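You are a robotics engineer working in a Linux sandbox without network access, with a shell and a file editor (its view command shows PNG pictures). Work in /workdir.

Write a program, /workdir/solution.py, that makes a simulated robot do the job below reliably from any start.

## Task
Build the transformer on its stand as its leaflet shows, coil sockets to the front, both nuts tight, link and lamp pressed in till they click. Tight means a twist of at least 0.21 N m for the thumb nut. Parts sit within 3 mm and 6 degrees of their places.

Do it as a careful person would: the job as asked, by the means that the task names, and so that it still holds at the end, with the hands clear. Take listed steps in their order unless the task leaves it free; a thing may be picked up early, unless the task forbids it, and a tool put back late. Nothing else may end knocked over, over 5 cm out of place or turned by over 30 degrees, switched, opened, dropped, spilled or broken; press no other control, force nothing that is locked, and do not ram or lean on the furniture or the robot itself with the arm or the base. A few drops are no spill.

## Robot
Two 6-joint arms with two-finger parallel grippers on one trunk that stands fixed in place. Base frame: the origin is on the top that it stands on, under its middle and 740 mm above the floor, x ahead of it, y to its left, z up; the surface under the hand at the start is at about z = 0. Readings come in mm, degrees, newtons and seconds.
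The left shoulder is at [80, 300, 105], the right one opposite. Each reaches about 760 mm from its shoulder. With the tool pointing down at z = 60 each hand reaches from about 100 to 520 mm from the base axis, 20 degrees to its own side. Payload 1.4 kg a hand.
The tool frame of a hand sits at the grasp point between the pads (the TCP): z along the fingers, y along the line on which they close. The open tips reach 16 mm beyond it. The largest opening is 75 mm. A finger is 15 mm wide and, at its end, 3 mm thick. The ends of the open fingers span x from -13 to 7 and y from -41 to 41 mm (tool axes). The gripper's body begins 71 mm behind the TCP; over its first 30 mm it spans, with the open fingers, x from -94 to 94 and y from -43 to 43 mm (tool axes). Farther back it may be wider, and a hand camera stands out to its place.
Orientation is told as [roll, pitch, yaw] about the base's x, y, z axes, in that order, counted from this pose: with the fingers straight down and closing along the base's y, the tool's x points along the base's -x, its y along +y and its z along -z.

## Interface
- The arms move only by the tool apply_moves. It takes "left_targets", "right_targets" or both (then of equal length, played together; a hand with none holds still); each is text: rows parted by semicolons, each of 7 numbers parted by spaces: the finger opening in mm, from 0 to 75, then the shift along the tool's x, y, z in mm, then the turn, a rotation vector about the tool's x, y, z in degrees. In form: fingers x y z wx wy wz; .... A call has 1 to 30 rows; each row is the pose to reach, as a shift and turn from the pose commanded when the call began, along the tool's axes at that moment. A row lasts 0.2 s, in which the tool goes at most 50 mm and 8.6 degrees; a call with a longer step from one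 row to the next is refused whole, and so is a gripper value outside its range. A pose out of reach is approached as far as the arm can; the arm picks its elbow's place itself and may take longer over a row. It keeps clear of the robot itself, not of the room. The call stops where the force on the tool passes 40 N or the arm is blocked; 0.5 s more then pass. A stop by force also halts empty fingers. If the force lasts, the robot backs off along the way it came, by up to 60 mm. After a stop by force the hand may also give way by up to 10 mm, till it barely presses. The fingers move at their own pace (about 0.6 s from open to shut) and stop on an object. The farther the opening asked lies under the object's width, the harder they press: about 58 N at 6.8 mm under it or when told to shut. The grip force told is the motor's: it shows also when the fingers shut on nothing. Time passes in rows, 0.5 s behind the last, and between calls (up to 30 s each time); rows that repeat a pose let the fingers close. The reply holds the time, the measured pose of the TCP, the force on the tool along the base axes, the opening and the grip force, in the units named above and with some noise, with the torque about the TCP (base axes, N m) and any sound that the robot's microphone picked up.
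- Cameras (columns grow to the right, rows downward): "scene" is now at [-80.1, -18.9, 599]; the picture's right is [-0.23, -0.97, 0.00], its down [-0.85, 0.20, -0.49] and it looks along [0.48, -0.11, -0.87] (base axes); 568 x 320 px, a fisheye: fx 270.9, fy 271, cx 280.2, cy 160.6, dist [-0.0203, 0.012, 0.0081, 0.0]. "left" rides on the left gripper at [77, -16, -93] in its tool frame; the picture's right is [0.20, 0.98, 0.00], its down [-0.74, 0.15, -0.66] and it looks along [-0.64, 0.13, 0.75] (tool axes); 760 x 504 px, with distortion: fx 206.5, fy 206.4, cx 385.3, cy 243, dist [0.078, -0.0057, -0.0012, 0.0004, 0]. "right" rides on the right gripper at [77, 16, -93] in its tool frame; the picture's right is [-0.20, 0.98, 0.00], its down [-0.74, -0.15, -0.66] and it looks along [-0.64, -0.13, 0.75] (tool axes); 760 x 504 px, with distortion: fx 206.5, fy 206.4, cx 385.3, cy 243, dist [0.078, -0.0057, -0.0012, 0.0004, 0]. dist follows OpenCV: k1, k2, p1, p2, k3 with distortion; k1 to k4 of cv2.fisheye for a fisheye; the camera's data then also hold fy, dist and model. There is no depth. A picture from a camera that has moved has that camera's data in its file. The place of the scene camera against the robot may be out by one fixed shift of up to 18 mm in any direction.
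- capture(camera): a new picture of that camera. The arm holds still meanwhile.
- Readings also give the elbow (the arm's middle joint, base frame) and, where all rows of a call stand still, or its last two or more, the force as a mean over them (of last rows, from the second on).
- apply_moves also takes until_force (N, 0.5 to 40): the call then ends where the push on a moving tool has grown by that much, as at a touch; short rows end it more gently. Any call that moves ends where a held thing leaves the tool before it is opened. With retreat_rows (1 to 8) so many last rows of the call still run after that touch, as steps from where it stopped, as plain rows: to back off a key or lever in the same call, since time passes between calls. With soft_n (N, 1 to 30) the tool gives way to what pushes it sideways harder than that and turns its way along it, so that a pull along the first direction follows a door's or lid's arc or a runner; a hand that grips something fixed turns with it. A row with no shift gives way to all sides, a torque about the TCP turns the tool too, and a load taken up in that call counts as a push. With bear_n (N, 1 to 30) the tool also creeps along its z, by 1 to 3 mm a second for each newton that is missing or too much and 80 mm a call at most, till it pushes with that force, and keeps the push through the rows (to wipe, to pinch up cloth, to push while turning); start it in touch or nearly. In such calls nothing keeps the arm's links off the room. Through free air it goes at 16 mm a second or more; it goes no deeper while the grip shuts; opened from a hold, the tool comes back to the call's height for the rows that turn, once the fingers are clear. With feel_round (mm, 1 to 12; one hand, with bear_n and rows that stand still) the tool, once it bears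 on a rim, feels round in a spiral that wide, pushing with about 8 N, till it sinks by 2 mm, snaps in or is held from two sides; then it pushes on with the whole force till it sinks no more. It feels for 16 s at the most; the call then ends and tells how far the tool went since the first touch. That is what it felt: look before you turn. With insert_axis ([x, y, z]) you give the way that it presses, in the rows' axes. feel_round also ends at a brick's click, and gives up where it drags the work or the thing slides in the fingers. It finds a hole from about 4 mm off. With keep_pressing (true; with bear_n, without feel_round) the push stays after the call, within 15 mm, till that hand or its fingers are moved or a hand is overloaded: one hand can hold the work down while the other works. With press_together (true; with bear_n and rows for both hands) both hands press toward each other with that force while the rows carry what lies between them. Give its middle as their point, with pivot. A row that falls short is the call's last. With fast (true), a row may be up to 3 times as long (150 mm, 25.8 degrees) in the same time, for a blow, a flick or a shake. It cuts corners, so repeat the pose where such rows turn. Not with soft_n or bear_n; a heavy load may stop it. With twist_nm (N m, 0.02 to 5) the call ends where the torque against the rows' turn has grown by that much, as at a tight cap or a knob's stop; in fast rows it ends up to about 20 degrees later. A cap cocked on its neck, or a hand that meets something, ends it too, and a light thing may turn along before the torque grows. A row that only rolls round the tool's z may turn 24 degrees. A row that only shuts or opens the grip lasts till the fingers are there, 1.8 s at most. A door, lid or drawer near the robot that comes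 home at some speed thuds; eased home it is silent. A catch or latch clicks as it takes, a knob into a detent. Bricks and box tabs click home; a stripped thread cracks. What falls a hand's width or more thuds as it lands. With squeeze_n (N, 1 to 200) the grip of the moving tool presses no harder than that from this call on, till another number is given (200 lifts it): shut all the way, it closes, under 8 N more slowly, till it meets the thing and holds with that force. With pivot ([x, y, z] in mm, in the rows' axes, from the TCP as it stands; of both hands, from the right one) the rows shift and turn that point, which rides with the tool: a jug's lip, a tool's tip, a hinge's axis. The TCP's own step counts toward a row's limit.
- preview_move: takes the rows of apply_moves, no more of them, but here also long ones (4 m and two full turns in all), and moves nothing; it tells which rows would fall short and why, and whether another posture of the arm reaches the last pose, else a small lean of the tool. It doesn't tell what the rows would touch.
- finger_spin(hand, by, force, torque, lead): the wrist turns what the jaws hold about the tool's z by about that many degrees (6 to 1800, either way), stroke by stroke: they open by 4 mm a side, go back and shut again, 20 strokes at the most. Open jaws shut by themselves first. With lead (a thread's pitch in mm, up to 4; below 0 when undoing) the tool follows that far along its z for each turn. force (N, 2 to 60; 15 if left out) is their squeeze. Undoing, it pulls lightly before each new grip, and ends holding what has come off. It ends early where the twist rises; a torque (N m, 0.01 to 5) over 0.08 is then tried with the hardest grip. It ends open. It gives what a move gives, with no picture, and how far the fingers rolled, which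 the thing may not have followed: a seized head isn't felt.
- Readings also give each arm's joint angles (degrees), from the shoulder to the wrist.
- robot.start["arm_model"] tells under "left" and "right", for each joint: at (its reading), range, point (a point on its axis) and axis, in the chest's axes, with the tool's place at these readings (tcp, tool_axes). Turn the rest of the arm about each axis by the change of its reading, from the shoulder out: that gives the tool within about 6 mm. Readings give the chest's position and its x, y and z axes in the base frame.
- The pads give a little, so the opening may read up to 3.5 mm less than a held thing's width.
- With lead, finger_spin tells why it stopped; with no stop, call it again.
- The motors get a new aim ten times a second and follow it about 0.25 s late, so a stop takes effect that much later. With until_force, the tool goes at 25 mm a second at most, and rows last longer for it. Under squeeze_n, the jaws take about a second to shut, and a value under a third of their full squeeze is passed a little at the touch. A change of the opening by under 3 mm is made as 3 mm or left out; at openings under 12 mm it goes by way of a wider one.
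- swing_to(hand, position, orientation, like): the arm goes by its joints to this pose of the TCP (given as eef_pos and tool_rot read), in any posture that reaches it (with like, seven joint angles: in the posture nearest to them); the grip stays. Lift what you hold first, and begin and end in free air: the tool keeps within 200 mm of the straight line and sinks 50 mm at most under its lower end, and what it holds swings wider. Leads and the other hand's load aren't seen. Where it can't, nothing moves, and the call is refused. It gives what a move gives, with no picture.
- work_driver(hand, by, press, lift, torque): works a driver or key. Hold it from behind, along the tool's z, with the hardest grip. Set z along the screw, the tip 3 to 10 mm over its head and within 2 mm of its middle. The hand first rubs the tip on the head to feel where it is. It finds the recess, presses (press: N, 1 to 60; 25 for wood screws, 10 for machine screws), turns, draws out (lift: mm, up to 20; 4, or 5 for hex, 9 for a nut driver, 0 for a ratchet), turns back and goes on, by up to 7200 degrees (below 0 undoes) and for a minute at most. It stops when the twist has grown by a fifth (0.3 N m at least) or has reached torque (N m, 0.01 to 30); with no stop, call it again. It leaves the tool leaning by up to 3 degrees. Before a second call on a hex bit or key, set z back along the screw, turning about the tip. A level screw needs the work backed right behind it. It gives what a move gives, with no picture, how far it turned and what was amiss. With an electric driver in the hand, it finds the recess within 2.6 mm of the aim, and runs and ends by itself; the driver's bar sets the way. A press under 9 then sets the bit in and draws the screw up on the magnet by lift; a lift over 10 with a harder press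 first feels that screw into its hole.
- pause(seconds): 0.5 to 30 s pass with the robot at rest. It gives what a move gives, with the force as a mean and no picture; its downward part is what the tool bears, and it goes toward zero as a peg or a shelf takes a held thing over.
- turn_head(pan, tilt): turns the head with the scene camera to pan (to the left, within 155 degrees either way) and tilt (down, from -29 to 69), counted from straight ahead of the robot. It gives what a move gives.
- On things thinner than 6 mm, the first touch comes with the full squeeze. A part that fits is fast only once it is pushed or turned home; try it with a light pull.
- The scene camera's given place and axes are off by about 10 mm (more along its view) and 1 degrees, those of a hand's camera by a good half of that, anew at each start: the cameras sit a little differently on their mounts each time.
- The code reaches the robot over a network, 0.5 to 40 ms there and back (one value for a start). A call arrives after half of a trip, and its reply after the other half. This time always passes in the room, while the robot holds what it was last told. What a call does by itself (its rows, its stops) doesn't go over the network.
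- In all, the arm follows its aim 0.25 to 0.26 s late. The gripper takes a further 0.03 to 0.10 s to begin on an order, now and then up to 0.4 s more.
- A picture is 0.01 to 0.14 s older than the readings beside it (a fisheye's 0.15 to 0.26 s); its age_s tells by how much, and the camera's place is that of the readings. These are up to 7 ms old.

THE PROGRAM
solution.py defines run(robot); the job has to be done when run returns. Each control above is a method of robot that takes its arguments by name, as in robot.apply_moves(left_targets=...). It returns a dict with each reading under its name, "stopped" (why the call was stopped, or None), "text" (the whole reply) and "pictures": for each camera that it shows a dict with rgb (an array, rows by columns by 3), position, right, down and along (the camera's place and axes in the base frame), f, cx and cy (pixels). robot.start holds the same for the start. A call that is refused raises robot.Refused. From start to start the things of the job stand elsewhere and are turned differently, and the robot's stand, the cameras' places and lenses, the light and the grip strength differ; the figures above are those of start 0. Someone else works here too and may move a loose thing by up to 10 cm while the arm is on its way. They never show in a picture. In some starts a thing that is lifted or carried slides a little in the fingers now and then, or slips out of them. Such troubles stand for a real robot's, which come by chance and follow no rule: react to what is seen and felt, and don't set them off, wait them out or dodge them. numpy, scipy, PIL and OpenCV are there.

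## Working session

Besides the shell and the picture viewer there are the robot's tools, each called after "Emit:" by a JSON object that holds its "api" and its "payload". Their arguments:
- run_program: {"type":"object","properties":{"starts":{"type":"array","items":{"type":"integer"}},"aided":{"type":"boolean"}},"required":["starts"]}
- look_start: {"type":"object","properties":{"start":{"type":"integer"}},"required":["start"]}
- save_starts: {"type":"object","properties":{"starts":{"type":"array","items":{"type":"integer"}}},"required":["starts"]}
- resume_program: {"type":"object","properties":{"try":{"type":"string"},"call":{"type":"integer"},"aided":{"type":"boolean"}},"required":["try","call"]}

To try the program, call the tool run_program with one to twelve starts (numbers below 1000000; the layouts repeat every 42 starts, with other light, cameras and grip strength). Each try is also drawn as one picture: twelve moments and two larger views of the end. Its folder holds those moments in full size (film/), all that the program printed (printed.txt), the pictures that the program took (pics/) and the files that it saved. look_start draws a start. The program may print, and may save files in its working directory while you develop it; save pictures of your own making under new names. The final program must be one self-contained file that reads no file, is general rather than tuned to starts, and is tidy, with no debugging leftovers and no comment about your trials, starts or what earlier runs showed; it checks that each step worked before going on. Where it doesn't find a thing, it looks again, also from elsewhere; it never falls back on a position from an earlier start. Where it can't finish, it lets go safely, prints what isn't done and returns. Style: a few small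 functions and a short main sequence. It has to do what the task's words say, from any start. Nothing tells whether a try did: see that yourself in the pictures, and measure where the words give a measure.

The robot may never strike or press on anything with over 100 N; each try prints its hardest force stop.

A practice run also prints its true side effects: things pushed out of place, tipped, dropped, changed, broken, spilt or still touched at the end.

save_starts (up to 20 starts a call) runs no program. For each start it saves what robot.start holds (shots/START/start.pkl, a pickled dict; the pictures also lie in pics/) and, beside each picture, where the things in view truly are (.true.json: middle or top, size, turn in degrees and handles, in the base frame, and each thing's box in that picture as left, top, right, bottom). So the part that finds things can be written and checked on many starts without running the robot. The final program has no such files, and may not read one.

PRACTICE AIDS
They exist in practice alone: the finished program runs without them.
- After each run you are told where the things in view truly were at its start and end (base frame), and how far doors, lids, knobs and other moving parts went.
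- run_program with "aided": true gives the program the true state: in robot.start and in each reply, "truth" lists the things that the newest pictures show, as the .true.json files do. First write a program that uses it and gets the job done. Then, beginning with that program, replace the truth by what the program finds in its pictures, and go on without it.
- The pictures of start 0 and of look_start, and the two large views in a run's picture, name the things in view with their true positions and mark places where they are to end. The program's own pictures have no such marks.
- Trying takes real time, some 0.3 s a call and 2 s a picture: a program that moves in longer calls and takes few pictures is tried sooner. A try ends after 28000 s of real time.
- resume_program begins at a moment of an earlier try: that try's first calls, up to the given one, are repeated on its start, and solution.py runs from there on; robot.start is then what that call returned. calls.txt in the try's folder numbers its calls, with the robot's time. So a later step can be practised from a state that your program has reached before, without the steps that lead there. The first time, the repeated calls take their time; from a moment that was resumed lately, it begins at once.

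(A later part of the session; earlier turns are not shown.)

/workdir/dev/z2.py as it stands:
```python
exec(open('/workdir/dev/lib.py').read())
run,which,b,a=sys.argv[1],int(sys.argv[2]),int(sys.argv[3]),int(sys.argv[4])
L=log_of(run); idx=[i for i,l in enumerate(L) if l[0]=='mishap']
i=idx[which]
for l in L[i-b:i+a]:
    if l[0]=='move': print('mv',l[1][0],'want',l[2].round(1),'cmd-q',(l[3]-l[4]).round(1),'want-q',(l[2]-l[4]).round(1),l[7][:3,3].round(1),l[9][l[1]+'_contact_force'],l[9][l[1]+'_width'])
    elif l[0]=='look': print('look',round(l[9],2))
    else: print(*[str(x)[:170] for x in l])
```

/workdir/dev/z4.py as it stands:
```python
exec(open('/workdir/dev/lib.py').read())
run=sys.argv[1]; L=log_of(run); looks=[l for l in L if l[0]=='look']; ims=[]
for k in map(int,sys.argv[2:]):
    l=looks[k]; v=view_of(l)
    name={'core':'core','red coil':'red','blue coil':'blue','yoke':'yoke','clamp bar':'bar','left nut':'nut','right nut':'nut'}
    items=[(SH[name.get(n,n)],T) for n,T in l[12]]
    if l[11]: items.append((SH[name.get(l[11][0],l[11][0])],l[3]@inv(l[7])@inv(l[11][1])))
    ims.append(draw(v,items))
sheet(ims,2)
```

Emit:
{"api": "run_program", "payload": {"starts": [19,20,22,23,24,25,26,27,28,29,30,31], "aided": true}}

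```text
start 19: the program ran to its end; ended at 1253 s after 738 calls; force stops 0; side effects: none; picture: runs/029_start19/film.png
truly, at the start (base frame, mm): iron core middle [475.0, 88.0, 35.0], turned -174.0 degrees; red coil middle [224.0, -292.0, 23.0], turned -103.0 degrees; blue coil middle [212.0, -42.0, 23.0], turned -34.0 degrees; iron yoke middle [451.0, -456.0, 10.0], turned 32.0 degrees; clamp bar middle [471.0, -212.0, 6.0], turned -77.0 degrees; thumb nut middle [420.0, -5.0, 8.0], turned 124.0 degrees; yellow bridging link middle [362.0, -312.0, 24.0], turned -81.0 degrees; white lamp block middle [105.0, -130.0, 8.0], turned 39.0 degrees; small beech holder middle [367.0, -343.0, 10.0], turned -81.0 degrees; red patch lead middle [368.0, 245.0, 3.0]; green patch lead middle [368.0, 167.0, 3.0]; red banana plug middle [261.0, 265.0, 6.0], turned -90.0 degrees; red banana plug middle [261.0, 225.0, 6.0], turned -90.0 degrees; green banana plug middle [261.0, 187.0, 6.0], turned -90.0 degrees; green banana plug middle [261.0, 147.0, 6.0], turned -90.0 degrees; transformer leaflet middle [619.0, -222.0, 133.0], turned -89.0 degrees
truly, at the end (base frame, mm): iron core middle [335.0, -170.0, 51.0], turned 90.0 degrees; red coil middle [324.0, -135.0, 59.0], turned -90.0 degrees; blue coil middle [325.0, -205.0, 59.0], turned -89.0 degrees; iron yoke middle [334.0, -170.0, 96.0], turned 90.0 degrees; clamp bar middle [335.0, -169.0, 112.0], turned 90.0 degrees; thumb nut middle [335.0, -94.0, 125.0], turned 116.0 degrees; thumb nut middle [335.0, -246.0, 125.0], turned 141.0 degrees; yellow bridging link middle [300.0, -135.0, 63.0], turned -89.0 degrees; white lamp block middle [300.0, -206.0, 70.0], turned 90.0 degrees; five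 keycap middle [235.0, -541.0, 7.0], turned -114.0 degrees; three keycap middle [234.0, -594.0, 7.0], turned -67.0 degrees; minus keycap middle [288.0, -538.0, 7.0], turned -70.0 degrees; equals keycap middle [288.0, -596.0, 7.0], turned -62.0 degrees; seven keycap middle [337.0, -538.0, 7.0], turned -69.0 degrees; six keycap middle [338.0, -596.0, 7.0], turned -94.0 degrees; zero keycap middle [391.0, -541.0, 7.0], turned -120.0 degrees

DONE
core[ 0.5 -0.1 -0.2] red[ 0.4 -0.3 0.4] blue[ 0.4 -0.2 0.3] yoke[-0.4 -0.2 -0.1] clamp[ 0.4 0.4 -0.5] left[-0.4 -0.5 0.1] right[-0. -0.2 0.1] link[-2.7 0.7 -1. ] lamp[-0.5 -0.5 -0.7] [0, 0, 0, 0, 0, 0, 0, 0, 0] 72/0.19 36/0.13 6/0.51 34/0.46 4/0.53 6/0.48
cpu 236 rss 390

start 20: the program ran to its end; ended at 1541 s after 873 calls; force stops 0; side effects: none; picture: runs/029_start20/film.png
truly, at the start (base frame, mm): iron core middle [392.0, 171.0, 35.0], turned -86.0 degrees; red coil middle [202.0, -190.0, 23.0], turned -70.0 degrees; blue coil middle [303.0, 140.0, 23.0], turned -117.0 degrees; iron yoke middle [189.0, -94.0, 10.0], turned -100.0 degrees; clamp bar middle [461.0, 23.0, 6.0], turned -103.0 degrees; thumb nut middle [286.0, 69.0, 8.0], turned 95.0 degrees; thumb nut middle [126.0, -203.0, 8.0], turned 98.0 degrees; yellow bridging link middle [314.0, -250.0, 6.0], turned -157.0 degrees; white lamp block middle [389.0, -365.0, 8.0], turned 165.0 degrees; green patch lead middle [368.0, 267.0, 3.0]; small beech holder middle [380.0, -255.0, 10.0], turned -90.0 degrees; red patch lead middle [368.0, 345.0, 3.0]; green banana plug middle [261.0, 287.0, 6.0], turned -90.0 degrees; red banana plug middle [261.0, 325.0, 6.0], turned -90.0 degrees; green banana plug middle [261.0, 247.0, 6.0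], turned -90.0 degrees; red banana plug middle [261.0, 365.0, 6.0], turned -90.0 degrees
truly, at the end (base frame, mm): iron core middle [335.0, -70.0, 51.0], turned -90.0 degrees; red coil middle [324.0, -35.0, 59.0], turned -90.0 degrees; blue coil middle [324.0, -105.0, 59.0], turned -90.0 degrees; iron yoke middle [336.0, -70.0, 96.0], turned -90.0 degrees; clamp bar middle [336.0, -69.0, 112.0], turned -90.0 degrees; thumb nut middle [335.0, 6.0, 125.0], turned 92.0 degrees; thumb nut middle [335.0, -146.0, 125.0], turned -46.0 degrees; yellow bridging link middle [300.0, -34.0, 63.0], turned 91.0 degrees; white lamp block middle [299.0, -105.0, 70.0], turned 89.0 degrees; three keycap middle [234.0, -494.0, 7.0], turned -67.0 degrees; five keycap middle [235.0, -441.0, 7.0], turned -114.0 degrees; equals keycap middle [288.0, -496.0, 7.0], turned -62.0 degrees; minus keycap middle [288.0, -438.0, 7.0], turned -70.0 degrees; six keycap middle [338.0, -496.0, 7.0], turned -94.0 degrees; kit calculator case middle [340.0, -630.0, 18.0], turned -90.0 degrees; seven keycap middle [337.0, -438.0, 7.0], turned -69.0 degrees
right 0.4x10 BAD
Mishap: the right arm was stopped: stopped in row 5 (right hand): the held thing left the tool; the commanded pose is now the measured one.
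Mishap: the lamp is not seen to sit in its place.
DONE
core[-0.1 0.5 -0.2] red[0.1 0.9 0.2] blue[ 0.4 -0.4 0.3] yoke[ 1.  0.5 -0. ] clamp[0.7 0.7 0. ] left[-0.1 0.4 -0. ] right[0.2 0.3 0.1] link[ 1.9 0.1 -1.6] lamp[-0.7 0.7 -0.1] [0, 0, 0, 0, 0, 1, 0, 0, 0] 228/0.18 90/0.16 10/0.56 34/0.5 4/0.52 4/0.47
cpu 277 rss 396

start 22: the program ran to its end; ended at 1388 s after 857 calls; force stops 0; side effects: none; picture: runs/029_start22/film.png
truly, at the start (base frame, mm): iron core middle [471.0, -18.0, 35.0], turned 40.0 degrees; red coil middle [244.0, -241.0, 23.0], turned -96.0 degrees; blue coil middle [211.0, 119.0, 23.0], turned -41.0 degrees; iron yoke middle [503.0, -306.0, 10.0], turned -154.0 degrees; clamp bar middle [457.0, -166.0, 6.0], turned -104.0 degrees; thumb nut middle [415.0, 61.0, 8.0], turned -168.0 degrees; thumb nut middle [158.0, -245.0, 8.0], turned 60.0 degrees; yellow bridging link middle [323.0, -214.0, 6.0], turned -89.0 degrees; white lamp block middle [130.0, -66.0, 8.0], turned -173.0 degrees; green patch lead middle [368.0, 267.0, 3.0]; small beech holder middle [361.0, -258.0, 10.0], turned -99.0 degrees; red patch lead middle [368.0, 345.0, 3.0]; green banana plug middle [261.0, 287.0, 6.0], turned -90.0 degrees; red banana plug middle [261.0, 325.0, 6.0], turned -90.0 degrees; green banana plug middle [261.0, 247.0, 6.0], turned -90.0 degrees; zero keycap middle [391.0, -441.0, 7.0], turned -120.0 degrees
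truly, at the end (base frame, mm): iron core middle [335.0, -70.0, 51.0], turned 90.0 degrees; red coil middle [325.0, -35.0, 59.0], turned -91.0 degrees; blue coil middle [324.0, -105.0, 59.0], turned -90.0 degrees; iron yoke middle [336.0, -71.0, 96.0], turned -90.0 degrees; clamp bar middle [336.0, -71.0, 112.0], turned -90.0 degrees; thumb nut middle [335.0, 6.0, 125.0], turned -128.0 degrees; thumb nut middle [335.0, -146.0, 125.0], turned 160.0 degrees; yellow bridging link middle [300.0, -35.0, 63.0], turned 90.0 degrees; white lamp block middle [299.0, -105.0, 70.0], turned 89.0 degrees; three keycap middle [234.0, -494.0, 7.0], turned -67.0 degrees; five keycap middle [235.0, -441.0, 7.0], turned -114.0 degrees; equals keycap middle [288.0, -496.0, 7.0], turned -62.0 degrees; minus keycap middle [288.0, -438.0, 7.0], turned -70.0 degrees; six keycap middle [338.0, -496.0, 7.0], turned -94.0 degrees; red banana plug middle [261.0, 365.0, 6.0], turned -90.0 degrees; kit calculator case middle [340.0, -630.0, 18.0], turned -90.0 degrees

DONE
core[ 0.1 -0.2 -0.4] red[-0.1 1.2 0.3] blue[0.5 0.2 0.3] yoke[ 1. -0.7 0.3] clamp[ 0.6 -0.5 0.3] left[-0.1 0.9 -0. ] right[0.1 0.3 0.1] link[ 0.1 -0.4 -0.1] lamp[-1.9 -0.1 -0.2] [0, 0, 0, 0, 0, 0, 0, 0, 0] 252/0.15 114/0.17 4/0.5 94/0.57 4/0.52 8/0.53
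cpu 212 rss 400

start 23: the program ran to its end; ended at 1336 s after 820 calls; force stops 0; side effects: none; picture: runs/029_start23/film.png
truly, at the start (base frame, mm): iron core middle [247.0, 174.0, 35.0], turned -171.0 degrees; red coil middle [285.0, -214.0, 23.0], turned -91.0 degrees; blue coil middle [240.0, 75.0, 23.0], turned -173.0 degrees; iron yoke middle [484.0, -285.0, 10.0], turned -72.0 degrees; clamp bar middle [456.0, 109.0, 6.0], turned -58.0 degrees; thumb nut middle [476.0, -39.0, 8.0], turned 78.0 degrees; thumb nut middle [192.0, -193.0, 8.0], turned 45.0 degrees; yellow bridging link middle [413.0, -243.0, 24.0], turned -103.0 degrees; white lamp block middle [167.0, 37.0, 8.0], turned 86.0 degrees; green patch lead middle [368.0, 267.0, 3.0]; small beech holder middle [406.0, -273.0, 10.0], turned -103.0 degrees; red patch lead middle [368.0, 345.0, 3.0]; green banana plug middle [261.0, 287.0, 6.0], turned -90.0 degrees; red banana plug middle [261.0, 325.0, 6.0], turned -90.0 degrees; green banana plug middle [261.0, 247.0, 6.0], turned -90.0 degrees; red banana plug middle [261.0, 365.0, 6.0], turned -90.0 degrees
truly, at the end (base frame, mm): iron core middle [335.0, -70.0, 51.0], turned -90.0 degrees; red coil middle [324.0, -34.0, 59.0], turned -90.0 degrees; blue coil middle [324.0, -104.0, 59.0], turned -90.0 degrees; iron yoke middle [336.0, -70.0, 96.0], turned 90.0 degrees; clamp bar middle [336.0, -70.0, 112.0], turned -90.0 degrees; thumb nut middle [335.0, -146.0, 125.0], turned 5.0 degrees; thumb nut middle [335.0, 6.0, 125.0], turned 20.0 degrees; yellow bridging link middle [300.0, -34.0, 63.0], turned -90.0 degrees; white lamp block middle [299.0, -105.0, 70.0], turned 90.0 degrees; five keycap middle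 [235.0, -441.0, 7.0], turned -114.0 degrees; red banana plug middle [261.0, 365.0, 6.0], turned -90.0 degrees; minus keycap middle [288.0, -438.0, 7.0], turned -70.0 degrees; six keycap middle [338.0, -496.0, 7.0], turned -94.0 degrees; kit calculator case middle [340.0, -630.0, 18.0], turned -90.0 degrees; seven keycap middle [337.0, -438.0, 7.0], turned -69.0 degrees; red banana plug middle [261.0, 325.0, 6.0], turned -90.0 degrees

Mishap: something is in the left hand's way.
DONE
core[ 0.  0.4 -0.1] red[-0.1 -1.2 0. ] blue[ 0.1 -0.7 -0.1] yoke[ 1.1 -0.7 0.1] clamp[ 0.3 -0.6 0.3] left[-0.1 -0.4 0.2] right[-0.5 -0.8 -0.1] link[-3.5 0.8 -0.8] lamp[ 3.7 -0.9 -2.4] [0, 0, 0, 0, 0, 0, 0, 0, 0] 78/0.18 72/0.15 4/0.45 68/0.46 4/0.59 4/0.52
cpu 225 rss 391

start 24: the program ran to its end; ended at 1417 s after 852 calls; force stops 0; side effects: none; picture: runs/029_start24/film.png
truly, at the start (base frame, mm): iron core middle [371.0, 197.0, 35.0], turned 20.0 degrees; red coil middle [260.0, -215.0, 23.0], turned -50.0 degrees; blue coil middle [270.0, 115.0, 23.0], turned 166.0 degrees; iron yoke middle [459.0, -264.0, 10.0], turned 92.0 degrees; clamp bar middle [143.0, -9.0, 6.0], turned 59.0 degrees; thumb nut middle [423.0, 72.0, 8.0], turned 75.0 degrees; thumb nut middle [267.0, -291.0, 8.0], turned 83.0 degrees; yellow bridging link middle [354.0, -255.0, 24.0], turned -98.0 degrees; white lamp block middle [454.0, -117.0, 8.0], turned 136.0 degrees; green patch lead middle [368.0, 267.0, 3.0]; small beech holder middle [349.0, -286.0, 10.0], turned -98.0 degrees; red patch lead middle [368.0, 345.0, 3.0]; green banana plug middle [261.0, 287.0, 6.0], turned -90.0 degrees; red banana plug middle [261.0, 325.0, 6.0], turned -90.0 degrees; green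 banana plug middle [261.0, 247.0, 6.0], turned -90.0 degrees; red banana plug middle [261.0, 365.0, 6.0], turned -90.0 degrees
truly, at the end (base frame, mm): iron core middle [335.0, -70.0, 51.0], turned 90.0 degrees; red coil middle [325.0, -35.0, 59.0], turned -91.0 degrees; blue coil middle [324.0, -105.0, 59.0], turned -91.0 degrees; iron yoke middle [335.0, -71.0, 96.0], turned 90.0 degrees; clamp bar middle [336.0, -70.0, 112.0], turned 90.0 degrees; thumb nut middle [335.0, -146.0, 125.0], turned -30.0 degrees; thumb nut middle [335.0, 6.0, 125.0], turned 53.0 degrees; yellow bridging link middle [300.0, -34.0, 63.0], turned -90.0 degrees; white lamp block middle [299.0, -105.0, 70.0], turned 89.0 degrees; three keycap middle [234.0, -494.0, 7.0], turned -67.0 degrees; five keycap middle [235.0, -441.0, 7.0], turned -114.0 degrees; equals keycap middle [288.0, -496.0, 7.0], turned -62.0 degrees; minus keycap middle [288.0, -438.0, 7.0], turned -70.0 degrees; six keycap middle [338.0, -496.0, 7.0], turned -94.0 degrees; kit calculator case middle [340.0, -630.0, 18.0], turned -90.0 degrees; red banana plug middle [261.0, 365.0, 6.0], turned -90.0 degrees

Mishap: the lamp is not seen to sit in its place.
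DONE
core[ 0.3 0.3 -0.3] red[-0.5 0.5 -0. ] blue[0.1 0. 0.4] yoke[-0.4 -0.5 -0.1] clamp[ 0.7 0.2 -0.1] left[-0.3 -0.3 -0.2] right[0.1 0.1 0.2] link[-2.5 1. -1. ] lamp[-0.4 1.4 -0.3] [0, 0, 0, 0, 0, 0, 0, 0, 0] 162/0.26 42/0.13 14/0.49 96/0.47 6/0.6 6/0.46
cpu 229 rss 382

start 25: the program ran to its end; ended at 1412 s after 852 calls; force stops 0; side effects: none; picture: runs/029_start25/film.png
truly, at the start (base frame, mm): iron core middle [428.0, 186.0, 35.0], turned 175.0 degrees; red coil middle [289.0, -218.0, 23.0], turned 30.0 degrees; blue coil middle [164.0, -17.0, 23.0], turned 145.0 degrees; iron yoke middle [379.0, -363.0, 10.0], turned 46.0 degrees; clamp bar middle [448.0, 5.0, 6.0], turned 107.0 degrees; thumb nut middle [320.0, 112.0, 8.0], turned -34.0 degrees; thumb nut middle [251.0, -298.0, 8.0], turned 123.0 degrees; yellow bridging link middle [443.0, -222.0, 24.0], turned -66.0 degrees; white lamp block middle [162.0, -145.0, 8.0], turned -114.0 degrees; green patch lead middle [368.0, 267.0, 3.0]; red patch lead middle [368.0, 345.0, 3.0]; small beech holder middle [455.0, -250.0, 10.0], turned -66.0 degrees; green banana plug middle [261.0, 287.0, 6.0], turned -90.0 degrees; red banana plug middle [261.0, 325.0, 6.0], turned -90.0 degrees; green banana plug middle [261.0, 247.0, 6.0], turned -90.0 degrees; red banana plug middle [261.0, 365.0, 6.0], turned -90.0 degrees
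truly, at the end (base frame, mm): iron core middle [335.0, -70.0, 51.0], turned 91.0 degrees; red coil middle [324.0, -36.0, 59.0], turned -89.0 degrees; blue coil middle [325.0, -106.0, 59.0], turned -89.0 degrees; iron yoke middle [336.0, -70.0, 96.0], turned 90.0 degrees; clamp bar middle [336.0, -71.0, 112.0], turned 90.0 degrees; thumb nut middle [335.0, -146.0, 125.0], turned -110.0 degrees; thumb nut middle [335.0, 6.0, 125.0], turned -166.0 degrees; yellow bridging link middle [300.0, -36.0, 63.0], turned -89.0 degrees; white lamp block middle [300.0, -106.0, 70.0], turned 90.0 degrees; three keycap middle [234.0, -494.0, 7.0], turned -67.0 degrees; five keycap middle [235.0, -441.0, 7.0], turned -114.0 degrees; equals keycap middle [288.0, -496.0, 7.0], turned -62.0 degrees; minus keycap middle [288.0, -438.0, 7.0], turned -70.0 degrees; six keycap middle [338.0, -496.0, 7.0], turned -94.0 degrees; seven keycap middle [337.0, -438.0, 7.0], turned -69.0 degrees; kit calculator case middle [340.0, -630.0, 18.0], turned -90.0 degrees
yoke 0.25x3
Mishap: the right arm was stopped: stopped in row 7 (right hand): the arm was blocked; the commanded pose is now the measured one.
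Mishap: the right arm's move is blocked.
Mishap: the lamp is not seen to sit in its place.
DONE
core[ 0.5 -0.6 -0.3] red[ 0. -0.5 0.3] blue[ 0.1 -0.6 0.4] yoke[ 1.1 0.3 -0.2] clamp[ 0.3 -0.8 0.4] left[ 0.1 -0.3 -0.2] right[-0. -0.3 -0. ] link[-2.6 1.1 -0.9] lamp[ 0.6 -3. -0.2] [0, 0, 0, 0, 0, 0, 0, 0, 0] 174/0.2 132/0.13 4/0.6 76/0.46 4/0.6 8/0.45
cpu 278 rss 498

start 26: the program ran to its end; ended at 1352 s after 864 calls; force stops 0; side effects: none; picture: runs/029_start26/film.png
truly, at the start (base frame, mm): iron core middle [179.0, -141.0, 35.0], turned 70.0 degrees; red coil middle [241.0, -330.0, 23.0], turned -88.0 degrees; blue coil middle [237.0, 36.0, 23.0], turned 7.0 degrees; iron yoke middle [459.0, -433.0, 10.0], turned 52.0 degrees; clamp bar middle [455.0, -125.0, 6.0], turned -75.0 degrees; thumb nut middle [409.0, 71.0, 8.0], turned 165.0 degrees; thumb nut middle [259.0, -390.0, 8.0], turned -163.0 degrees; yellow bridging link middle [317.0, -306.0, 6.0], turned -68.0 degrees; white lamp block middle [314.0, -407.0, 8.0], turned -142.0 degrees; small beech holder middle [380.0, -355.0, 10.0], turned -90.0 degrees; red patch lead middle [368.0, 245.0, 3.0]; green patch lead middle [368.0, 167.0, 3.0]; red banana plug middle [261.0, 265.0, 6.0], turned -90.0 degrees; red banana plug middle [261.0, 225.0, 6.0], turned -90.0 degrees; green banana plug middle [261.0, 187.0, 6.0], turned -90.0 degrees; green banana plug middle [261.0, 147.0, 6.0], turned -90.0 degrees
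truly, at the end (base frame, mm): iron core middle [335.0, -170.0, 51.0], turned 90.0 degrees; red coil middle [325.0, -135.0, 59.0], turned -90.0 degrees; blue coil middle [325.0, -205.0, 59.0], turned -90.0 degrees; iron yoke middle [336.0, -170.0, 96.0], turned 90.0 degrees; clamp bar middle [335.0, -170.0, 112.0], turned -90.0 degrees; thumb nut middle [335.0, -94.0, 125.0], turned 137.0 degrees; thumb nut middle [335.0, -246.0, 125.0], turned 130.0 degrees; yellow bridging link middle [300.0, -135.0, 63.0], turned 90.0 degrees; white lamp block middle [301.0, -205.0, 70.0], turned 90.0 degrees; five keycap middle [235.0, -541.0, 7.0], turned -114.0 degrees; three keycap middle [234.0, -594.0, 7.0], turned -67.0 degrees; minus keycap middle [288.0, -538.0, 7.0], turned -70.0 degrees; equals keycap middle [288.0, -596.0, 7.0], turned -62.0 degrees; seven keycap middle [337.0, -538.0, 7.0], turned -69.0 degrees; six keycap middle [338.0, -596.0, 7.0], turned -94.0 degrees; zero keycap middle [391.0, -541.0, 7.0], turned -120.0 degrees

DONE
core[0.7 0.6 0. ] red[0.2 0.1 0.3] blue[ 0.5 -0.2 -0.2] yoke[0.5 0.1 0.2] clamp[-0. -0.5 -0.5] left[-0.2 -0.4 -0. ] right[-0.2 -0.1 -0.1] link[-0.9 0.8 -1.9] lamp[-2. -0.6 -2.3] [0, 0, 0, 0, 0, 0, 0, 1, 0] 156/0.14 90/0.14 6/0.53 56/0.45 4/0.48 6/0.51
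cpu 241 rss 424

start 27: the program ran to its end; ended at 1572 s after 962 calls; force stops 0; side effects: none; picture: runs/029_start27/film.png
truly, at the start (base frame, mm): iron core middle [242.0, 175.0, 35.0], turned 126.0 degrees; red coil middle [184.0, -86.0, 23.0], turned -122.0 degrees; blue coil middle [250.0, 78.0, 23.0], turned -113.0 degrees; iron yoke middle [471.0, -249.0, 10.0], turned 82.0 degrees; clamp bar middle [444.0, 61.0, 6.0], turned -61.0 degrees; thumb nut middle [340.0, 85.0, 8.0], turned 113.0 degrees; thumb nut middle [134.0, -186.0, 8.0], turned 151.0 degrees; yellow bridging link middle [388.0, -230.0, 24.0], turned -75.0 degrees; white lamp block middle [452.0, -149.0, 8.0], turned 169.0 degrees; small beech holder middle [396.0, -260.0, 10.0], turned -75.0 degrees; green patch lead middle [368.0, 267.0, 3.0]; red patch lead middle [368.0, 345.0, 3.0]; green banana plug middle [261.0, 287.0, 6.0], turned -90.0 degrees; red banana plug middle [261.0, 325.0, 6.0], turned -90.0 degrees; green banana plug middle [261.0, 247.0, 6.0], turned -90.0 degrees; zero keycap middle [391.0, -441.0, 7.0], turned -120.0 degrees
truly, at the end (base frame, mm): iron core middle [335.0, -70.0, 51.0], turned 90.0 degrees; red coil middle [325.0, -35.0, 59.0], turned -90.0 degrees; blue coil middle [325.0, -105.0, 59.0], turned -90.0 degrees; iron yoke middle [337.0, -71.0, 96.0], turned -90.0 degrees; clamp bar middle [335.0, -70.0, 112.0], turned -90.0 degrees; thumb nut middle [335.0, 6.0, 125.0], turned 89.0 degrees; thumb nut middle [335.0, -146.0, 125.0], turned -157.0 degrees; yellow bridging link middle [300.0, -35.0, 63.0], turned -89.0 degrees; white lamp block middle [300.0, -105.0, 70.0], turned 88.0 degrees; three keycap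 middle [234.0, -494.0, 7.0], turned -67.0 degrees; five keycap middle [235.0, -441.0, 7.0], turned -114.0 degrees; equals keycap middle [288.0, -496.0, 7.0], turned -62.0 degrees; minus keycap middle [288.0, -438.0, 7.0], turned -70.0 degrees; six keycap middle [338.0, -496.0, 7.0], turned -94.0 degrees; kit calculator case middle [340.0, -630.0, 18.0], turned -90.0 degrees; seven keycap middle [337.0, -438.0, 7.0], turned -69.0 degrees
right 0.3x3
Mishap: the right arm was stopped: stopped in row 6 (right hand): the held thing left the tool; the commanded pose is now the measured one.
Mishap: the yoke is not seen to sit in its place.
Mishap: the left arm was stopped: stopped in row 6 (left hand): the held thing left the tool; the commanded pose is now the measured one.
Mishap: the left nut is not where it was.
DONE
core[ 0.4 0.2 -0. ] red[0.4 0.9 0. ] blue[-0.3 0.2 0.1] yoke[1.8 1. 0.1] yoke[ 0.5 -0.8 0. ] clamp[-0.7 -0.7 0.7] left[ 0.4 -0.2 -0.6] right[-0.3 -0.2 0. ] link[-3.1 1. -0.8] lamp[ 2. -1.5 -2.1] [0, 0, 0, 0, 2, 0, 0, 0, 0, 0] 198/0.14 192/0.16 4/0.54 90/0.48 6/0.7 4/0.62
cpu 277 rss 450

start 28: the program ran to its end; ended at 1293 s after 799 calls; force stops 0; side effects: none; picture: runs/029_start28/film.png
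truly, at the start (base frame, mm): iron core middle [286.0, 175.0, 35.0], turned 179.0 degrees; red coil middle [253.0, -214.0, 23.0], turned -101.0 degrees; blue coil middle [198.0, 95.0, 23.0], turned -71.0 degrees; iron yoke middle [311.0, -304.0, 10.0], turned -70.0 degrees; clamp bar middle [464.0, 111.0, 6.0], turned -87.0 degrees; thumb nut middle [467.0, -20.0, 8.0], turned 63.0 degrees; thumb nut middle [243.0, -286.0, 8.0], turned -15.0 degrees; yellow bridging link middle [481.0, -199.0, 24.0], turned -89.0 degrees; white lamp block middle [147.0, -100.0, 8.0], turned 42.0 degrees; green patch lead middle [368.0, 267.0, 3.0]; red patch lead middle [368.0, 345.0, 3.0]; small beech holder middle [481.0, -230.0, 10.0], turned -89.0 degrees; green banana plug middle [261.0, 287.0, 6.0], turned -90.0 degrees; red banana plug middle [261.0, 325.0, 6.0], turned -90.0 degrees; green banana plug middle [261.0, 247.0, 6.0], turned -90.0 degrees; zero keycap middle [391.0, -441.0, 7.0], turned -120.0 degrees
truly, at the end (base frame, mm): iron core middle [335.0, -70.0, 51.0], turned -91.0 degrees; red coil middle [325.0, -35.0, 59.0], turned -91.0 degrees; blue coil middle [324.0, -105.0, 59.0], turned -91.0 degrees; iron yoke middle [335.0, -70.0, 96.0], turned 90.0 degrees; clamp bar middle [335.0, -70.0, 112.0], turned -90.0 degrees; thumb nut middle [335.0, -146.0, 125.0], turned -9.0 degrees; thumb nut middle [335.0, 6.0, 125.0], turned 40.0 degrees; yellow bridging link middle [300.0, -35.0, 63.0], turned -90.0 degrees; white lamp block middle [299.0, -105.0, 70.0], turned 88.0 degrees; three keycap middle [234.0, -494.0, 7.0], turned -67.0 degrees; five keycap middle [235.0, -441.0, 7.0], turned -114.0 degrees; equals keycap middle [288.0, -496.0, 7.0], turned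 -62.0 degrees; minus keycap middle [288.0, -438.0, 7.0], turned -70.0 degrees; six keycap middle [338.0, -496.0, 7.0], turned -94.0 degrees; seven keycap middle [337.0, -438.0, 7.0], turned -69.0 degrees; kit calculator case middle [340.0, -630.0, 18.0], turned -90.0 degrees

Mishap: the lamp is not seen to sit in its place.
DONE
core[ 0.2 -0.6 0. ] red[-0.4 1.5 0.2] blue[-0. -0.1 0.6] yoke[0.3 0.5 0. ] clamp[-0.1 0.8 -0. ] left[-0.2 0.2 -0.2] right[-0.6 -0.2 0.1] link[-2.5 1.2 -0.8] lamp[-1.4 0.6 -0.2] [0, 0, 0, 1, 0, 0, 0, 0, 0] 150/0.17 54/0.22 4/0.55 18/0.49 6/0.53 6/0.52
cpu 210 rss 374

start 29: the program ran to its end; ended at 1310 s after 806 calls; force stops 0; side effects: none; picture: runs/029_start29/film.png
truly, at the start (base frame, mm): iron core middle [292.0, 150.0, 35.0], turned 166.0 degrees; red coil middle [270.0, -260.0, 23.0], turned 76.0 degrees; blue coil middle [288.0, 66.0, 23.0], turned -160.0 degrees; iron yoke middle [419.0, -402.0, 10.0], turned 0.0 degrees; clamp bar middle [455.0, -177.0, 6.0], turned -73.0 degrees; thumb nut middle [400.0, 79.0, 8.0], turned -171.0 degrees; thumb nut middle [294.0, -337.0, 8.0], turned -73.0 degrees; yellow bridging link middle [366.0, -280.0, 24.0], turned -86.0 degrees; white lamp block middle [188.0, -195.0, 8.0], turned 143.0 degrees; small beech holder middle [369.0, -311.0, 10.0], turned -86.0 degrees; red patch lead middle [368.0, 295.0, 3.0]; green patch lead middle [368.0, 217.0, 3.0]; red banana plug middle [261.0, 315.0, 6.0], turned -90.0 degrees; red banana plug middle [261.0, 275.0, 6.0], turned -90.0 degrees; green banana plug middle [261.0, 237.0, 6.0], turned -90.0 degrees; green banana plug middle [261.0, 197.0, 6.0], turned -90.0 degrees
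truly, at the end (base frame, mm): iron core middle [335.0, -120.0, 51.0], turned -90.0 degrees; red coil middle [324.0, -85.0, 59.0], turned -90.0 degrees; blue coil middle [324.0, -155.0, 59.0], turned -90.0 degrees; iron yoke middle [336.0, -120.0, 96.0], turned 90.0 degrees; clamp bar middle [336.0, -119.0, 112.0], turned 90.0 degrees; thumb nut middle [335.0, -44.0, 125.0], turned -117.0 degrees; thumb nut middle [335.0, -196.0, 125.0], turned -143.0 degrees; yellow bridging link middle [300.0, -85.0, 63.0], turned -89.0 degrees; white lamp block middle [299.0, -156.0, 70.0], turned 89.0 degrees; three keycap middle [234.0, -544.0, 7.0], turned -67.0 degrees; five keycap middle [235.0, -491.0, 7.0], turned -114.0 degrees; equals keycap middle [288.0, -546.0, 7.0], turned -62.0 degrees; minus keycap middle [288.0, -488.0, 7.0], turned -70.0 degrees; six keycap middle [338.0, -546.0, 7.0], turned -94.0 degrees; seven keycap middle [337.0, -488.0, 7.0], turned -69.0 degrees; kit calculator case middle [340.0, -680.0, 18.0], turned -90.0 degrees

Mishap: the right arm was stopped: stopped in row 6 (right hand): the held thing left the tool; the commanded pose is now the measured one.
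DONE
core[ 0. -0.3 -0.2] red[ 0.4 -0.2 0.4] blue[ 0.5 -0.5 0.2] yoke[ 0.5 0.4 -0.1] clamp[ 0.2 0.4 -0.4] left[-0.1 -0.3 0.1] right[-0.3 -0.1 -0.1] link[-3.  0.9 -0.8] lamp[ 0.5 -0.7 -1.8] [1, 0, 0, 0, 0, 0, 0, 0, 0] 90/0.21 60/0.13 4/0.45 84/0.48 6/0.53 4/0.45
cpu 231 rss 391

start 30: the program ran to its end; ended at 491 s after 259 calls; force stops 0; side effects: tf yoke is still touched; picture: runs/029_start30/film.png
truly, at the start (base frame, mm): iron core middle [481.0, 179.0, 35.0], turned 99.0 degrees; red coil middle [197.0, -268.0, 23.0], turned -51.0 degrees; blue coil middle [172.0, -59.0, 23.0], turned -100.0 degrees; iron yoke middle [473.0, -341.0, 10.0], turned -70.0 degrees; clamp bar middle [483.0, -123.0, 6.0], turned 73.0 degrees; thumb nut middle [411.0, 56.0, 8.0], turned -11.0 degrees; thumb nut middle [252.0, -347.0, 8.0], turned 107.0 degrees; yellow bridging link middle [361.0, -286.0, 24.0], turned -84.0 degrees; white lamp block middle [153.0, -142.0, 8.0], turned -48.0 degrees; red patch lead middle [368.0, 295.0, 3.0]; small beech holder middle [365.0, -317.0, 10.0], turned -84.0 degrees; green patch lead middle [368.0, 217.0, 3.0]; red banana plug middle [261.0, 315.0, 6.0], turned -90.0 degrees; red banana plug middle [261.0, 275.0, 6.0], turned -90.0 degrees; green banana plug middle [261.0, 237.0, 6.0], turned -90.0 degrees; green banana plug middle [261.0, 197.0, 6.0], turned -90.0 degrees
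truly, at the end (base frame, mm): iron core middle [335.0, -120.0, 51.0], turned 90.0 degrees; red coil middle [325.0, -85.0, 59.0], turned -90.0 degrees; blue coil middle [324.0, -155.0, 59.0], turned -90.0 degrees; iron yoke middle [329.0, -116.0, 183.0], turned 88.0 degrees; clamp bar middle [483.0, -123.0, 6.0], turned 73.0 degrees; thumb nut middle [411.0, 56.0, 8.0], turned -11.0 degrees; thumb nut middle [252.0, -347.0, 8.0], turned 107.0 degrees; yellow bridging link middle [361.0, -286.0, 24.0], turned -84.0 degrees; white lamp block middle [153.0, -142.0, 8.0], turned -48.0 degrees; three keycap middle [234.0, -544.0, 7.0], turned -67.0 degrees; five keycap middle [235.0, -491.0, 7.0], turned -114.0 degrees; equals keycap middle [288.0, -546.0, 7.0], turned -62.0 degrees; minus keycap middle [288.0, -488.0, 7.0], turned -70.0 degrees; small beech holder middle [365.0, -317.0, 10.0], turned -84.0 degrees; six keycap middle [338.0, -546.0, 7.0], turned -94.0 degrees; seven keycap middle [337.0, -488.0, 7.0], turned -69.0 degrees

Mishap: the yoke is not seen to sit in its place.
Mishap: something is in the left hand's way.
Mishap: there is no room to put the yoke down.
Mishap: there is no room to put the yoke down.
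Mishap: there is no room to put the yoke down.
Mishap: there is no room to put the yoke down.
"solution.py", line 1925, in body
    persist(assemble, cell, thing); cell.done.append(thing.name)
    ~~~~~~~^^^^^^^^^^^^^^^^^^^^^^^
  File "solution.py", line 1702, in persist
    raise Failed(reason)
<run_path>.Failed: there is no room to put the yoke down

core[ 0.4 -0. -0.3] red[0.9 0.9 0.2] blue[-0.7 -0.4 0.6] yoke[1. 4.6 0.3] [0, 0, 0, 0]
cpu 168 rss 483

start 31: the program ran to its end; ended at 1284 s after 730 calls; force stops 0; side effects: none; picture: runs/029_start31/film.png
truly, at the start (base frame, mm): iron core middle [268.0, 191.0, 35.0], turned -4.0 degrees; red coil middle [198.0, -208.0, 23.0], turned 57.0 degrees; blue coil middle [166.0, 12.0, 23.0], turned -133.0 degrees; iron yoke middle [316.0, -354.0, 10.0], turned -101.0 degrees; clamp bar middle [471.0, -72.0, 6.0], turned -90.0 degrees; thumb nut middle [467.0, 51.0, 8.0], turned -100.0 degrees; thumb nut middle [292.0, -197.0, 8.0], turned 92.0 degrees; yellow bridging link middle [418.0, -215.0, 24.0], turned -88.0 degrees; white lamp block middle [413.0, -346.0, 8.0], turned -17.0 degrees; green patch lead middle [368.0, 267.0, 3.0]; small beech holder middle [419.0, -246.0, 10.0], turned -88.0 degrees; red patch lead middle [368.0, 345.0, 3.0]; green banana plug middle [261.0, 287.0, 6.0], turned -90.0 degrees; red banana plug middle [261.0, 325.0, 6.0], turned -90.0 degrees; green banana plug middle [261.0, 247.0, 6.0], turned -90.0 degrees; red banana plug middle [261.0, 365.0, 6.0], turned -90.0 degrees
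truly, at the end (base frame, mm): iron core middle [335.0, -70.0, 51.0], turned -90.0 degrees; red coil middle [325.0, -35.0, 59.0], turned -90.0 degrees; blue coil middle [324.0, -105.0, 59.0], turned -90.0 degrees; iron yoke middle [335.0, -70.0, 96.0], turned 90.0 degrees; clamp bar middle [336.0, -69.0, 112.0], turned -90.0 degrees; thumb nut middle [335.0, 6.0, 125.0], turned -139.0 degrees; thumb nut middle [335.0, -146.0, 125.0], turned -2.0 degrees; yellow bridging link middle [300.0, -34.0, 63.0], turned -90.0 degrees; white lamp block middle [299.0, -105.0, 70.0], turned 89.0 degrees; five keycap middle [235.0, -441.0, 7.0], turned -114.0 degrees; equals keycap middle [288.0, -496.0, 7.0], turned -62.0 degrees; minus keycap middle [288.0, -438.0, 7.0], turned -70.0 degrees; six keycap middle [338.0, -496.0, 7.0], turned -94.0 degrees; red banana plug middle [261.0, 365.0, 6.0], turned -90.0 degrees; kit calculator case middle [340.0, -630.0, 18.0], turned -90.0 degrees; seven keycap middle [337.0, -438.0, 7.0], turned -69.0 degrees

DONE
core[-0.1 0.4 -0.1] red[0.5 0.8 0.1] blue[ 0.4 -0.1 0.2] yoke[ 0.2 0.4 -0. ] clamp[0.8 0.4 0.3] left[0.3 0.3 0.1] right[-0.3 -0.1 0. ] link[-2.9 0.9 -1.1] lamp[-0.2 -0.9 -2.5] [0, 0, 0, 0, 0, 0, 0, 0, 0] 138/0.19 12/0.13 16/0.48 42/0.47 4/0.64 4/0.5
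cpu 238 rss 500
```

```bash
cd /workdir; awk '/^plan yoke/{c++} c>=1' runs/029_start30/notes.txt | cut -c1-130
```

```text
plan yoke 16.0 right 0 [-1.    0.    0.    0.    0.38 -0.92 -0.   -4.02 19.7 ] 0.0 True
look 34 right 0.00 0 fix [0. 0. 0.]
track yoke 0.78 100 0.95 [-0.01 -0.72 -0.47  0.07 -0.27 -0.45]
settle 0 [-1.03  0.08 -1.04]
look 35 right 0.00 0 fix [0. 0. 0.]
track yoke 0.72 89 0.98 [ 0.01  0.4   0.05 -0.11 -0.02  0.03]
settle 1 [ 0.29 -0.96  0.64]
settle 4 [-0.24 -0.42  0.4 ]
width 19.7
grip 0.76 [ 0.01 -0.11  0.45  0.23  0.12 -0.08]
look 36 right 0.00 0 fix [0. 0. 0.]
suits 4.371256501823764
grip 0.55 [ 4.69  0.09  0.71 -0.01 -1.27 -0.03]
look 37 right 0.61 403 fix [ 0.23 -0.45 -0.15]
miss [-0.23 -5.16  5.41 -0.26 -5.16  6.12]
settle 1 [-1.32  0.33 -0.74 -1.46  0.33 -0.78]
grip 0.61 [ 1.02 -0.03 -1.   -0.31  0.28  0.32]
look 38 right 0.58 380 fix [ 0.07 -0.5  -0.28]
miss [-1.65 -1.12 -0.23 -1.7  -1.12 -0.41]
settle 1 [-0.13 -0.05 -0.79 -0.03 -0.05 -0.63]
lower 2.3 0 [ 0.06 -0.15  2.3 ]
lower -2.0 0 [0.73 0.21 1.64]
inserted yoke 0
look 39 right 0.62 414 fix [ 0.11 -0.34 -0.1 ]
track yoke 0.66 84 0.81 [ 0.96  4.6   0.3  -0.12 -0.1   0.03]
seated yoke [ 0.96  4.6   0.3  -0.12 -0.1   0.03]
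mishap the yoke is not seen to sit in its place
ck mishap188 188
plan yoke 22.0 left 0 [ 1.   -0.    0.   -0.   -0.61 -0.79  0.    7.61 19.92] 0.0 True
look 40 left 0.67 345 fix [-0.29  0.03  0.12]
track yoke 0.64 65 0.92 [-0.19  0.45 -0.19  0.07 -0.08  0.35]
settle 1 [-0.1   0.1  -0.48]
look 41 left 0.59 363 fix [-0.22  0.15 -0.1 ]
track yoke 0.65 47 0.95 [-0.29  0.01  0.03 -0.    0.    0.61]
settle 4 [ 0.64 -0.75  1.58]
settle 2 [-0.48  0.35 -0.64]
width 19.7
grip 0.64 [ 0.04  0.01  0.14 -0.05  0.26  0.08]
look 42 left 0.62 357 fix [ 0.12  0.12 -0.6 ]
suits 5.7341336453128555
grip 0.56 [-0.14  0.01 -0.24 -0.14 -0.4   0.09]
look 43 left 0.50 291 fix [ 0.    0.79 -0.85]
miss [-0.97  0.51  8.   -1.03  0.51  8.14]
settle 0 [-0.21 -0.08 -1.21 -0.23 -0.08 -1.2 ]
grip 0.51 [ 0.07  0.03 -0.23 -0.   -0.27 -0.13]
look 44 left 0.53 292 fix [ 0.01  0.61 -0.52]
miss [-0.15 -0.18 -0.57 -0.27 -0.18 -0.78]
settle 1 [-0.05  0.    0.49  0.05  0.    0.36]
lower 3.4 0 [-0.03  0.06  3.4 ]
lower -2.0 0 [ 0.36 -0.56  2.4 ]
lower -0.6 1 [ 1.38 -1.31  2.68]
lower -2.0 1 [ 1.11 -1.07  1.48]
grip 0.66 [-1.23 -0.34 -1.94 -0.99 -3.31 -0.44]
look 45 left 0.52 281 fix [ 0.01  0.63 -0.62]
miss [ 0.54 -0.56  5.62 -0.09 -0.63  3.3 ]
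settle 1 [-0.2  -0.33  3.04 -0.22 -0.33  2.91]
grip 0.51 [ 0.13  0.01  0.19 -0.31  0.24 -0.04]
look 46 left 0.54 298 fix [ 0.14  0.53 -0.32]
miss [ 0.1  -0.38  3.03 -0.01 -0.38  3.02]
settle 9 [ 1.1  -1.65  1.72  1.27 -1.65  1.37]
grip 0.59 [ 0.01  0.02 -0.03 -0.06 -0.03 -0.06]
look 47 left 0.54 296 fix [0.24 0.05 0.3 ]
miss [ 1.3  -2.13  2.4   1.37 -2.14  1.99]
settle 9 [0.04 0.05 1.6  0.03 0.05 1.59]
grip 0.5 [ 0.12  0.01  0.2   0.04 -0.   -0.1 ]
look 48 left 0.52 291 fix [ 0.38 -0.48  1.22]
miss [ 0.2  -0.54  2.38  0.15 -0.54  2.25]
settle 1 [-0.36  0.12 -0.42 -0.34  0.12 -0.42]
lower 2.6 0 [-0.29  0.12  2.58]
lower -2.0 0 [0.29 0.8  3.04]
lower -0.4 1 [0.21 0.6  2.42]
lower -2.0 1 [0.3  0.81 2.84]
lower -1.1 2 [-0.05  0.77  2.42]
lower -1.6 3 [0.12 0.97 2.82]
lower -2.1 4 [-0.5   1.48  3.1 ]
lower -2.6 5 [-0.46  2.67  3.19]
grip 0.68 [ -8.27  -0.07 -12.3   -0.29   4.82  -0.1 ]
look 49 left 0.49 290 fix [ 0.76 -0.19  0.77]
miss [ 0.26  4.95 12.97 -0.13  4.79 16.57]
mishap something is in the left hand's way
ck mishap256 256
suits inf
mishap there is no room to put the yoke down
ck mishap257 257
suits inf
mishap there is no room to put the yoke down
ck mishap258 258
suits inf
mishap there is no room to put the yoke down
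ck mishap259 259
suits inf
mishap there is no room to put the yoke down
ck mishap259 259
```

```bash
cd /workdir; grep -B14 -A8 "mishap the right arm was" runs/029_start25/notes.txt | cut -c1-200; echo; grep -n "find right\|find left" runs/029_start20/notes.txt;  grep -B12 -A4 "mishap some" runs/029_start23/notes.txt | cut -c1-150
```

```text
ck survey 41
plan clamp bar 49.0 right 0 [-1.    0.    0.   -0.   -0.26 -0.97  0.    4.4  22.42] 0.0 False
plan link 25.0 right 0 [  0.     1.    -0.     0.71  -0.    -0.71 -10.25   0.    36.25] 0.0 True
plan lamp 30.0 right 0 [  0.     1.    -0.     0.97  -0.    -0.26 -16.42   0.    26.9 ] 0.0 True
plan core 26.0 right 0 [ 0.    1.    0.    0.79  0.   -0.61  0.   35.   60.  ] 0.0 True
look 17 right 0.00 0 fix [0. 0. 0.]
track core 0.67 219 0.97 [-0.18  1.45 -1.65  0.12  0.03 -0.09]
settle 0 [-0.6   0.86  1.92]
look 18 right 0.00 0 fix [0. 0. 0.]
track core 0.74 239 0.98 [ 0.37  0.56 -0.58 -0.02 -0.01 -0.3 ]
settle 0 [-0.09  0.33  0.43]
settle 3 [0.51 0.59 0.19]
width 19.8
said ['stops so far: 1', 'stopped in row 7 (right hand): the arm was blocked; the commanded pose is now the measured one']
mishap the right arm was stopped: stopped in row 7 (right hand): the arm was blocked; the commanded pose is now the measured one
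ck mishap52 52
said ['stops so far: 1']
said ['stops so far: 1']
mishap the right arm's move is blocked
ck mishap54 54
said ['stops so far: 1']
suits 14.08427737296386
said ['stops so far: 1']

21:find left nut 0.74 [312.57  78.98   0.06] []
22:find right nut 0.0 None []
24:find right nut 0.0 None []
26:find right nut 0.0 None []
28:find right nut 0.0 None []
30:find right nut 0.0 None []
32:find right nut 0.0 None []
34:find right nut 0.0 None []
36:find right nut 0.0 None []
40:find right nut 0 None []
42:find right nut 0.4 [ 154.1  -189.71    0.01] []
231:find left nut 0 None []
233:find left nut 0.81 [312.8   75.9    0.15] []
inserted core 0
look 20 left 0.51 199 fix [ 0.47 -0.16 -0.3 ]
track core 0.66 172 0.97 [ 0.03  0.42 -0.06 -0.08  0.02 -0.35]
seated core [ 0.03  0.42 -0.06 -0.08  0.02 -0.35]
ck core 71
plan red coil 45.0 left 0 [ 1.    0.   -0.   -0.   -0.5  -0.87  0.    8.5  56.72] -9.999999999999998 True
look 21 left 0.51 111 fix [-0.01 -0.25  0.21]
track red coil 0.7 230 0.95 [-0.1   0.1   0.8  -0.17 -0.16 -0.1 ]
settle 3 [0.17 0.03 0.21]
look 22 left 0.57 130 fix [ 0.32  0.17 -0.43]
track red coil 0.69 220 0.94 [-0.   -0.02  0.13  0.01  0.04  0.02]
settle 1 [-0.25  0.22 -1.59]
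mishap something is in the left hand's way
ck mishap83 83
plan red coil 54.0 right 0 [-1.    0.    0.    0.    0.61 -0.79 -0.   -2.44 45.17] 0.0 True
look 23 right 0.65 247 fix [-0.01  0.06 -0.23]
track red coil 0.61 193 0.92 [-0.02 -0.69  0.83 -0.03 -0.04 -0.41]
```

```bash
cd /workdir; export OMP_NUM_THREADS=1 OPENBLAS_NUM_THREADS=1; python dev/z2.py 029_start25 0 6 16 | cut -c1-230; echo; python dev/z2.py 029_start23 0 8 3| cut -c1-230; python dev/z4.py 029_start30 36 37 48 49
```

```text
mv r want [ 52.3  41.4  74.2  12.  -23.8 -24.5] cmd-q [-0.  -0.2  0.5 -0.6 -0.   0. ] want-q [ 0.  -0.   0.  -0.2 -0.4  0. ] [402.1 186.   56.3] [1.0, -0.5, 0.1] 30.4
mv r want [ 52.3  41.4  74.2  12.  -23.8 -24.5] cmd-q [-0.  -0.3  0.1 -0.3 -0.5  0.2] want-q [ 0.  -0.  -0.   0.3  0.  -0.1] [401.7 187.5  57.4] [0.6, -0.3, 0.2] 30.4
settle 3 [0.51 0.59 0.19]
mv r want [ 52.3  41.5  74.3  11.7 -23.8 -24.4] cmd-q [ 0.   0.1 -0.1  0.1  0.1  0.1] want-q [ 0.   0.1 -0.1  0.1  0.1  0.1] [401.4 187.7  57.6] [1.0, 0.1, -0.9] 19.8
width 19.8
said ['stops so far: 1', 'stopped in row 7 (right hand): the arm was blocked; the commanded pose is now the measured one']
mishap the right arm was stopped: stopped in row 7 (right hand): the arm was blocked; the commanded pose is now the measured one
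said ['stops so far: 1']
mv r want [ 52.3  41.4  62.7  29.9 -23.6 -24.5] cmd-q [-0.1 -0.8 -4.3  0.8 -0.5 -0.5] want-q [ 0.2  1.8 -2.4  5.4 -0.1  0.4] [400.9 181.4 107. ] [6.3, 7.3, -4.5] 19.8
said ['stops so far: 1']
mishap the right arm's move is blocked
said ['stops so far: 1']
mv r want [ 52.   40.7  59.1  35.5 -23.1 -24.4] cmd-q [-0.3 -1.7 -2.5 -3.4 -0.7 -0.8] want-q [ 0.1  0.  -0.7  1.1 -0.3  0.1] [393.6 167.9 108.9] [-5.5, -4.5, -8.9] 19.8
suits 14.08427737296386
said ['stops so far: 1']
said ['stops so far: 1']
mv r want [ 60.4   2.  118.4  22.3  45.8  43.3] cmd-q [ 0.4 -0.4 -1.2 -2.7  3.  -0.7] want-q [ 0.1  0.4 -0.4 -0.2 -0.1 -0.1] [343.2 -40.5  93.1] [-0.1, -1.2, -3.9] 19.8
grip 0.63 [-0.47 -0.18 -0.96  0.66 -0.64  0.09]
look 0.46
miss [-1.18 -2.6   9.01 -0.5  -2.61  8.67]
said ['stops so far: 1']
mv r want [ 60.    2.4 119.7  20.4  44.7  42.7] cmd-q [-0.4 -0.6 -1.2 -2.3  2.2 -1. ] want-q [-0.2 -0.1 -0.1  0.4 -0.3  0.2] [344.5 -36.8  83.5] [-0.2, 3.2, -2.7] 19.8

settle 3 [0.17 0.03 0.21]
look 0.57
track red coil 0.69 220 0.94 [-0.   -0.02  0.13  0.01  0.04  0.02]
mv l want [-67.7  45.1  57.6  41.5   1.4  18.8] cmd-q [-0.1 -0.4 -0.3  0.   0.4  0.1] want-q [ 0.1  0.   0.3  0.   0.  -0. ] [ 316.5 -187.6   59.5] [2.6, -5.3, 1.8] 57.8
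mv l want [-67.7  45.1  57.6  41.5   1.4  18.8] cmd-q [ 0.6  0.1 -0.8  0.6  0.1  0.1] want-q [ 0.   0.  -0.4  0.3 -0.  -0. ] [ 316.7 -185.9   56.2] [2.5, -7.2, 2.2] 57.8
settle 1 [-0.25  0.22 -1.59]
mv l want [-67.7  45.1  57.9  41.2   1.4  18.8] cmd-q [ 0.3  0.3 -0.2  0.2  0.   0.1] want-q [ 0.  -0.1  1.2 -0.4 -0.1 -0. ] [ 317.8 -189.2   61.7] [-5.8, 11.1, -2.6] 57.8
mv l want [-67.7  45.1  57.9  41.2   1.4  18.8] cmd-q [ 0.2 -0.3 -1.1  0.5 -0.1  0.1] want-q [-0.   0.1 -1.3  0.5  0.1 -0. ] [ 316.2 -183.1   50.4] [-3.1, 8.2, -2.8] 57.8
mishap something is in the left hand's way
mv l want [-67.6  45.3  51.8  47.8   1.4  18.9] cmd-q [ 0.3  0.7 -0.5  0.6 -0.2  0.3] want-q [-0.   0.3 -0.2  0.3 -0.2 -0. ] [ 316.5 -183.9   83. ] [-3.6, 7.2, -2.9] 57.8
plan red coil 54.0 right 0 [-1.    0.    0.    0.    0.61 -0.79 -0.   -2.44 45.17] 0.0 True
```

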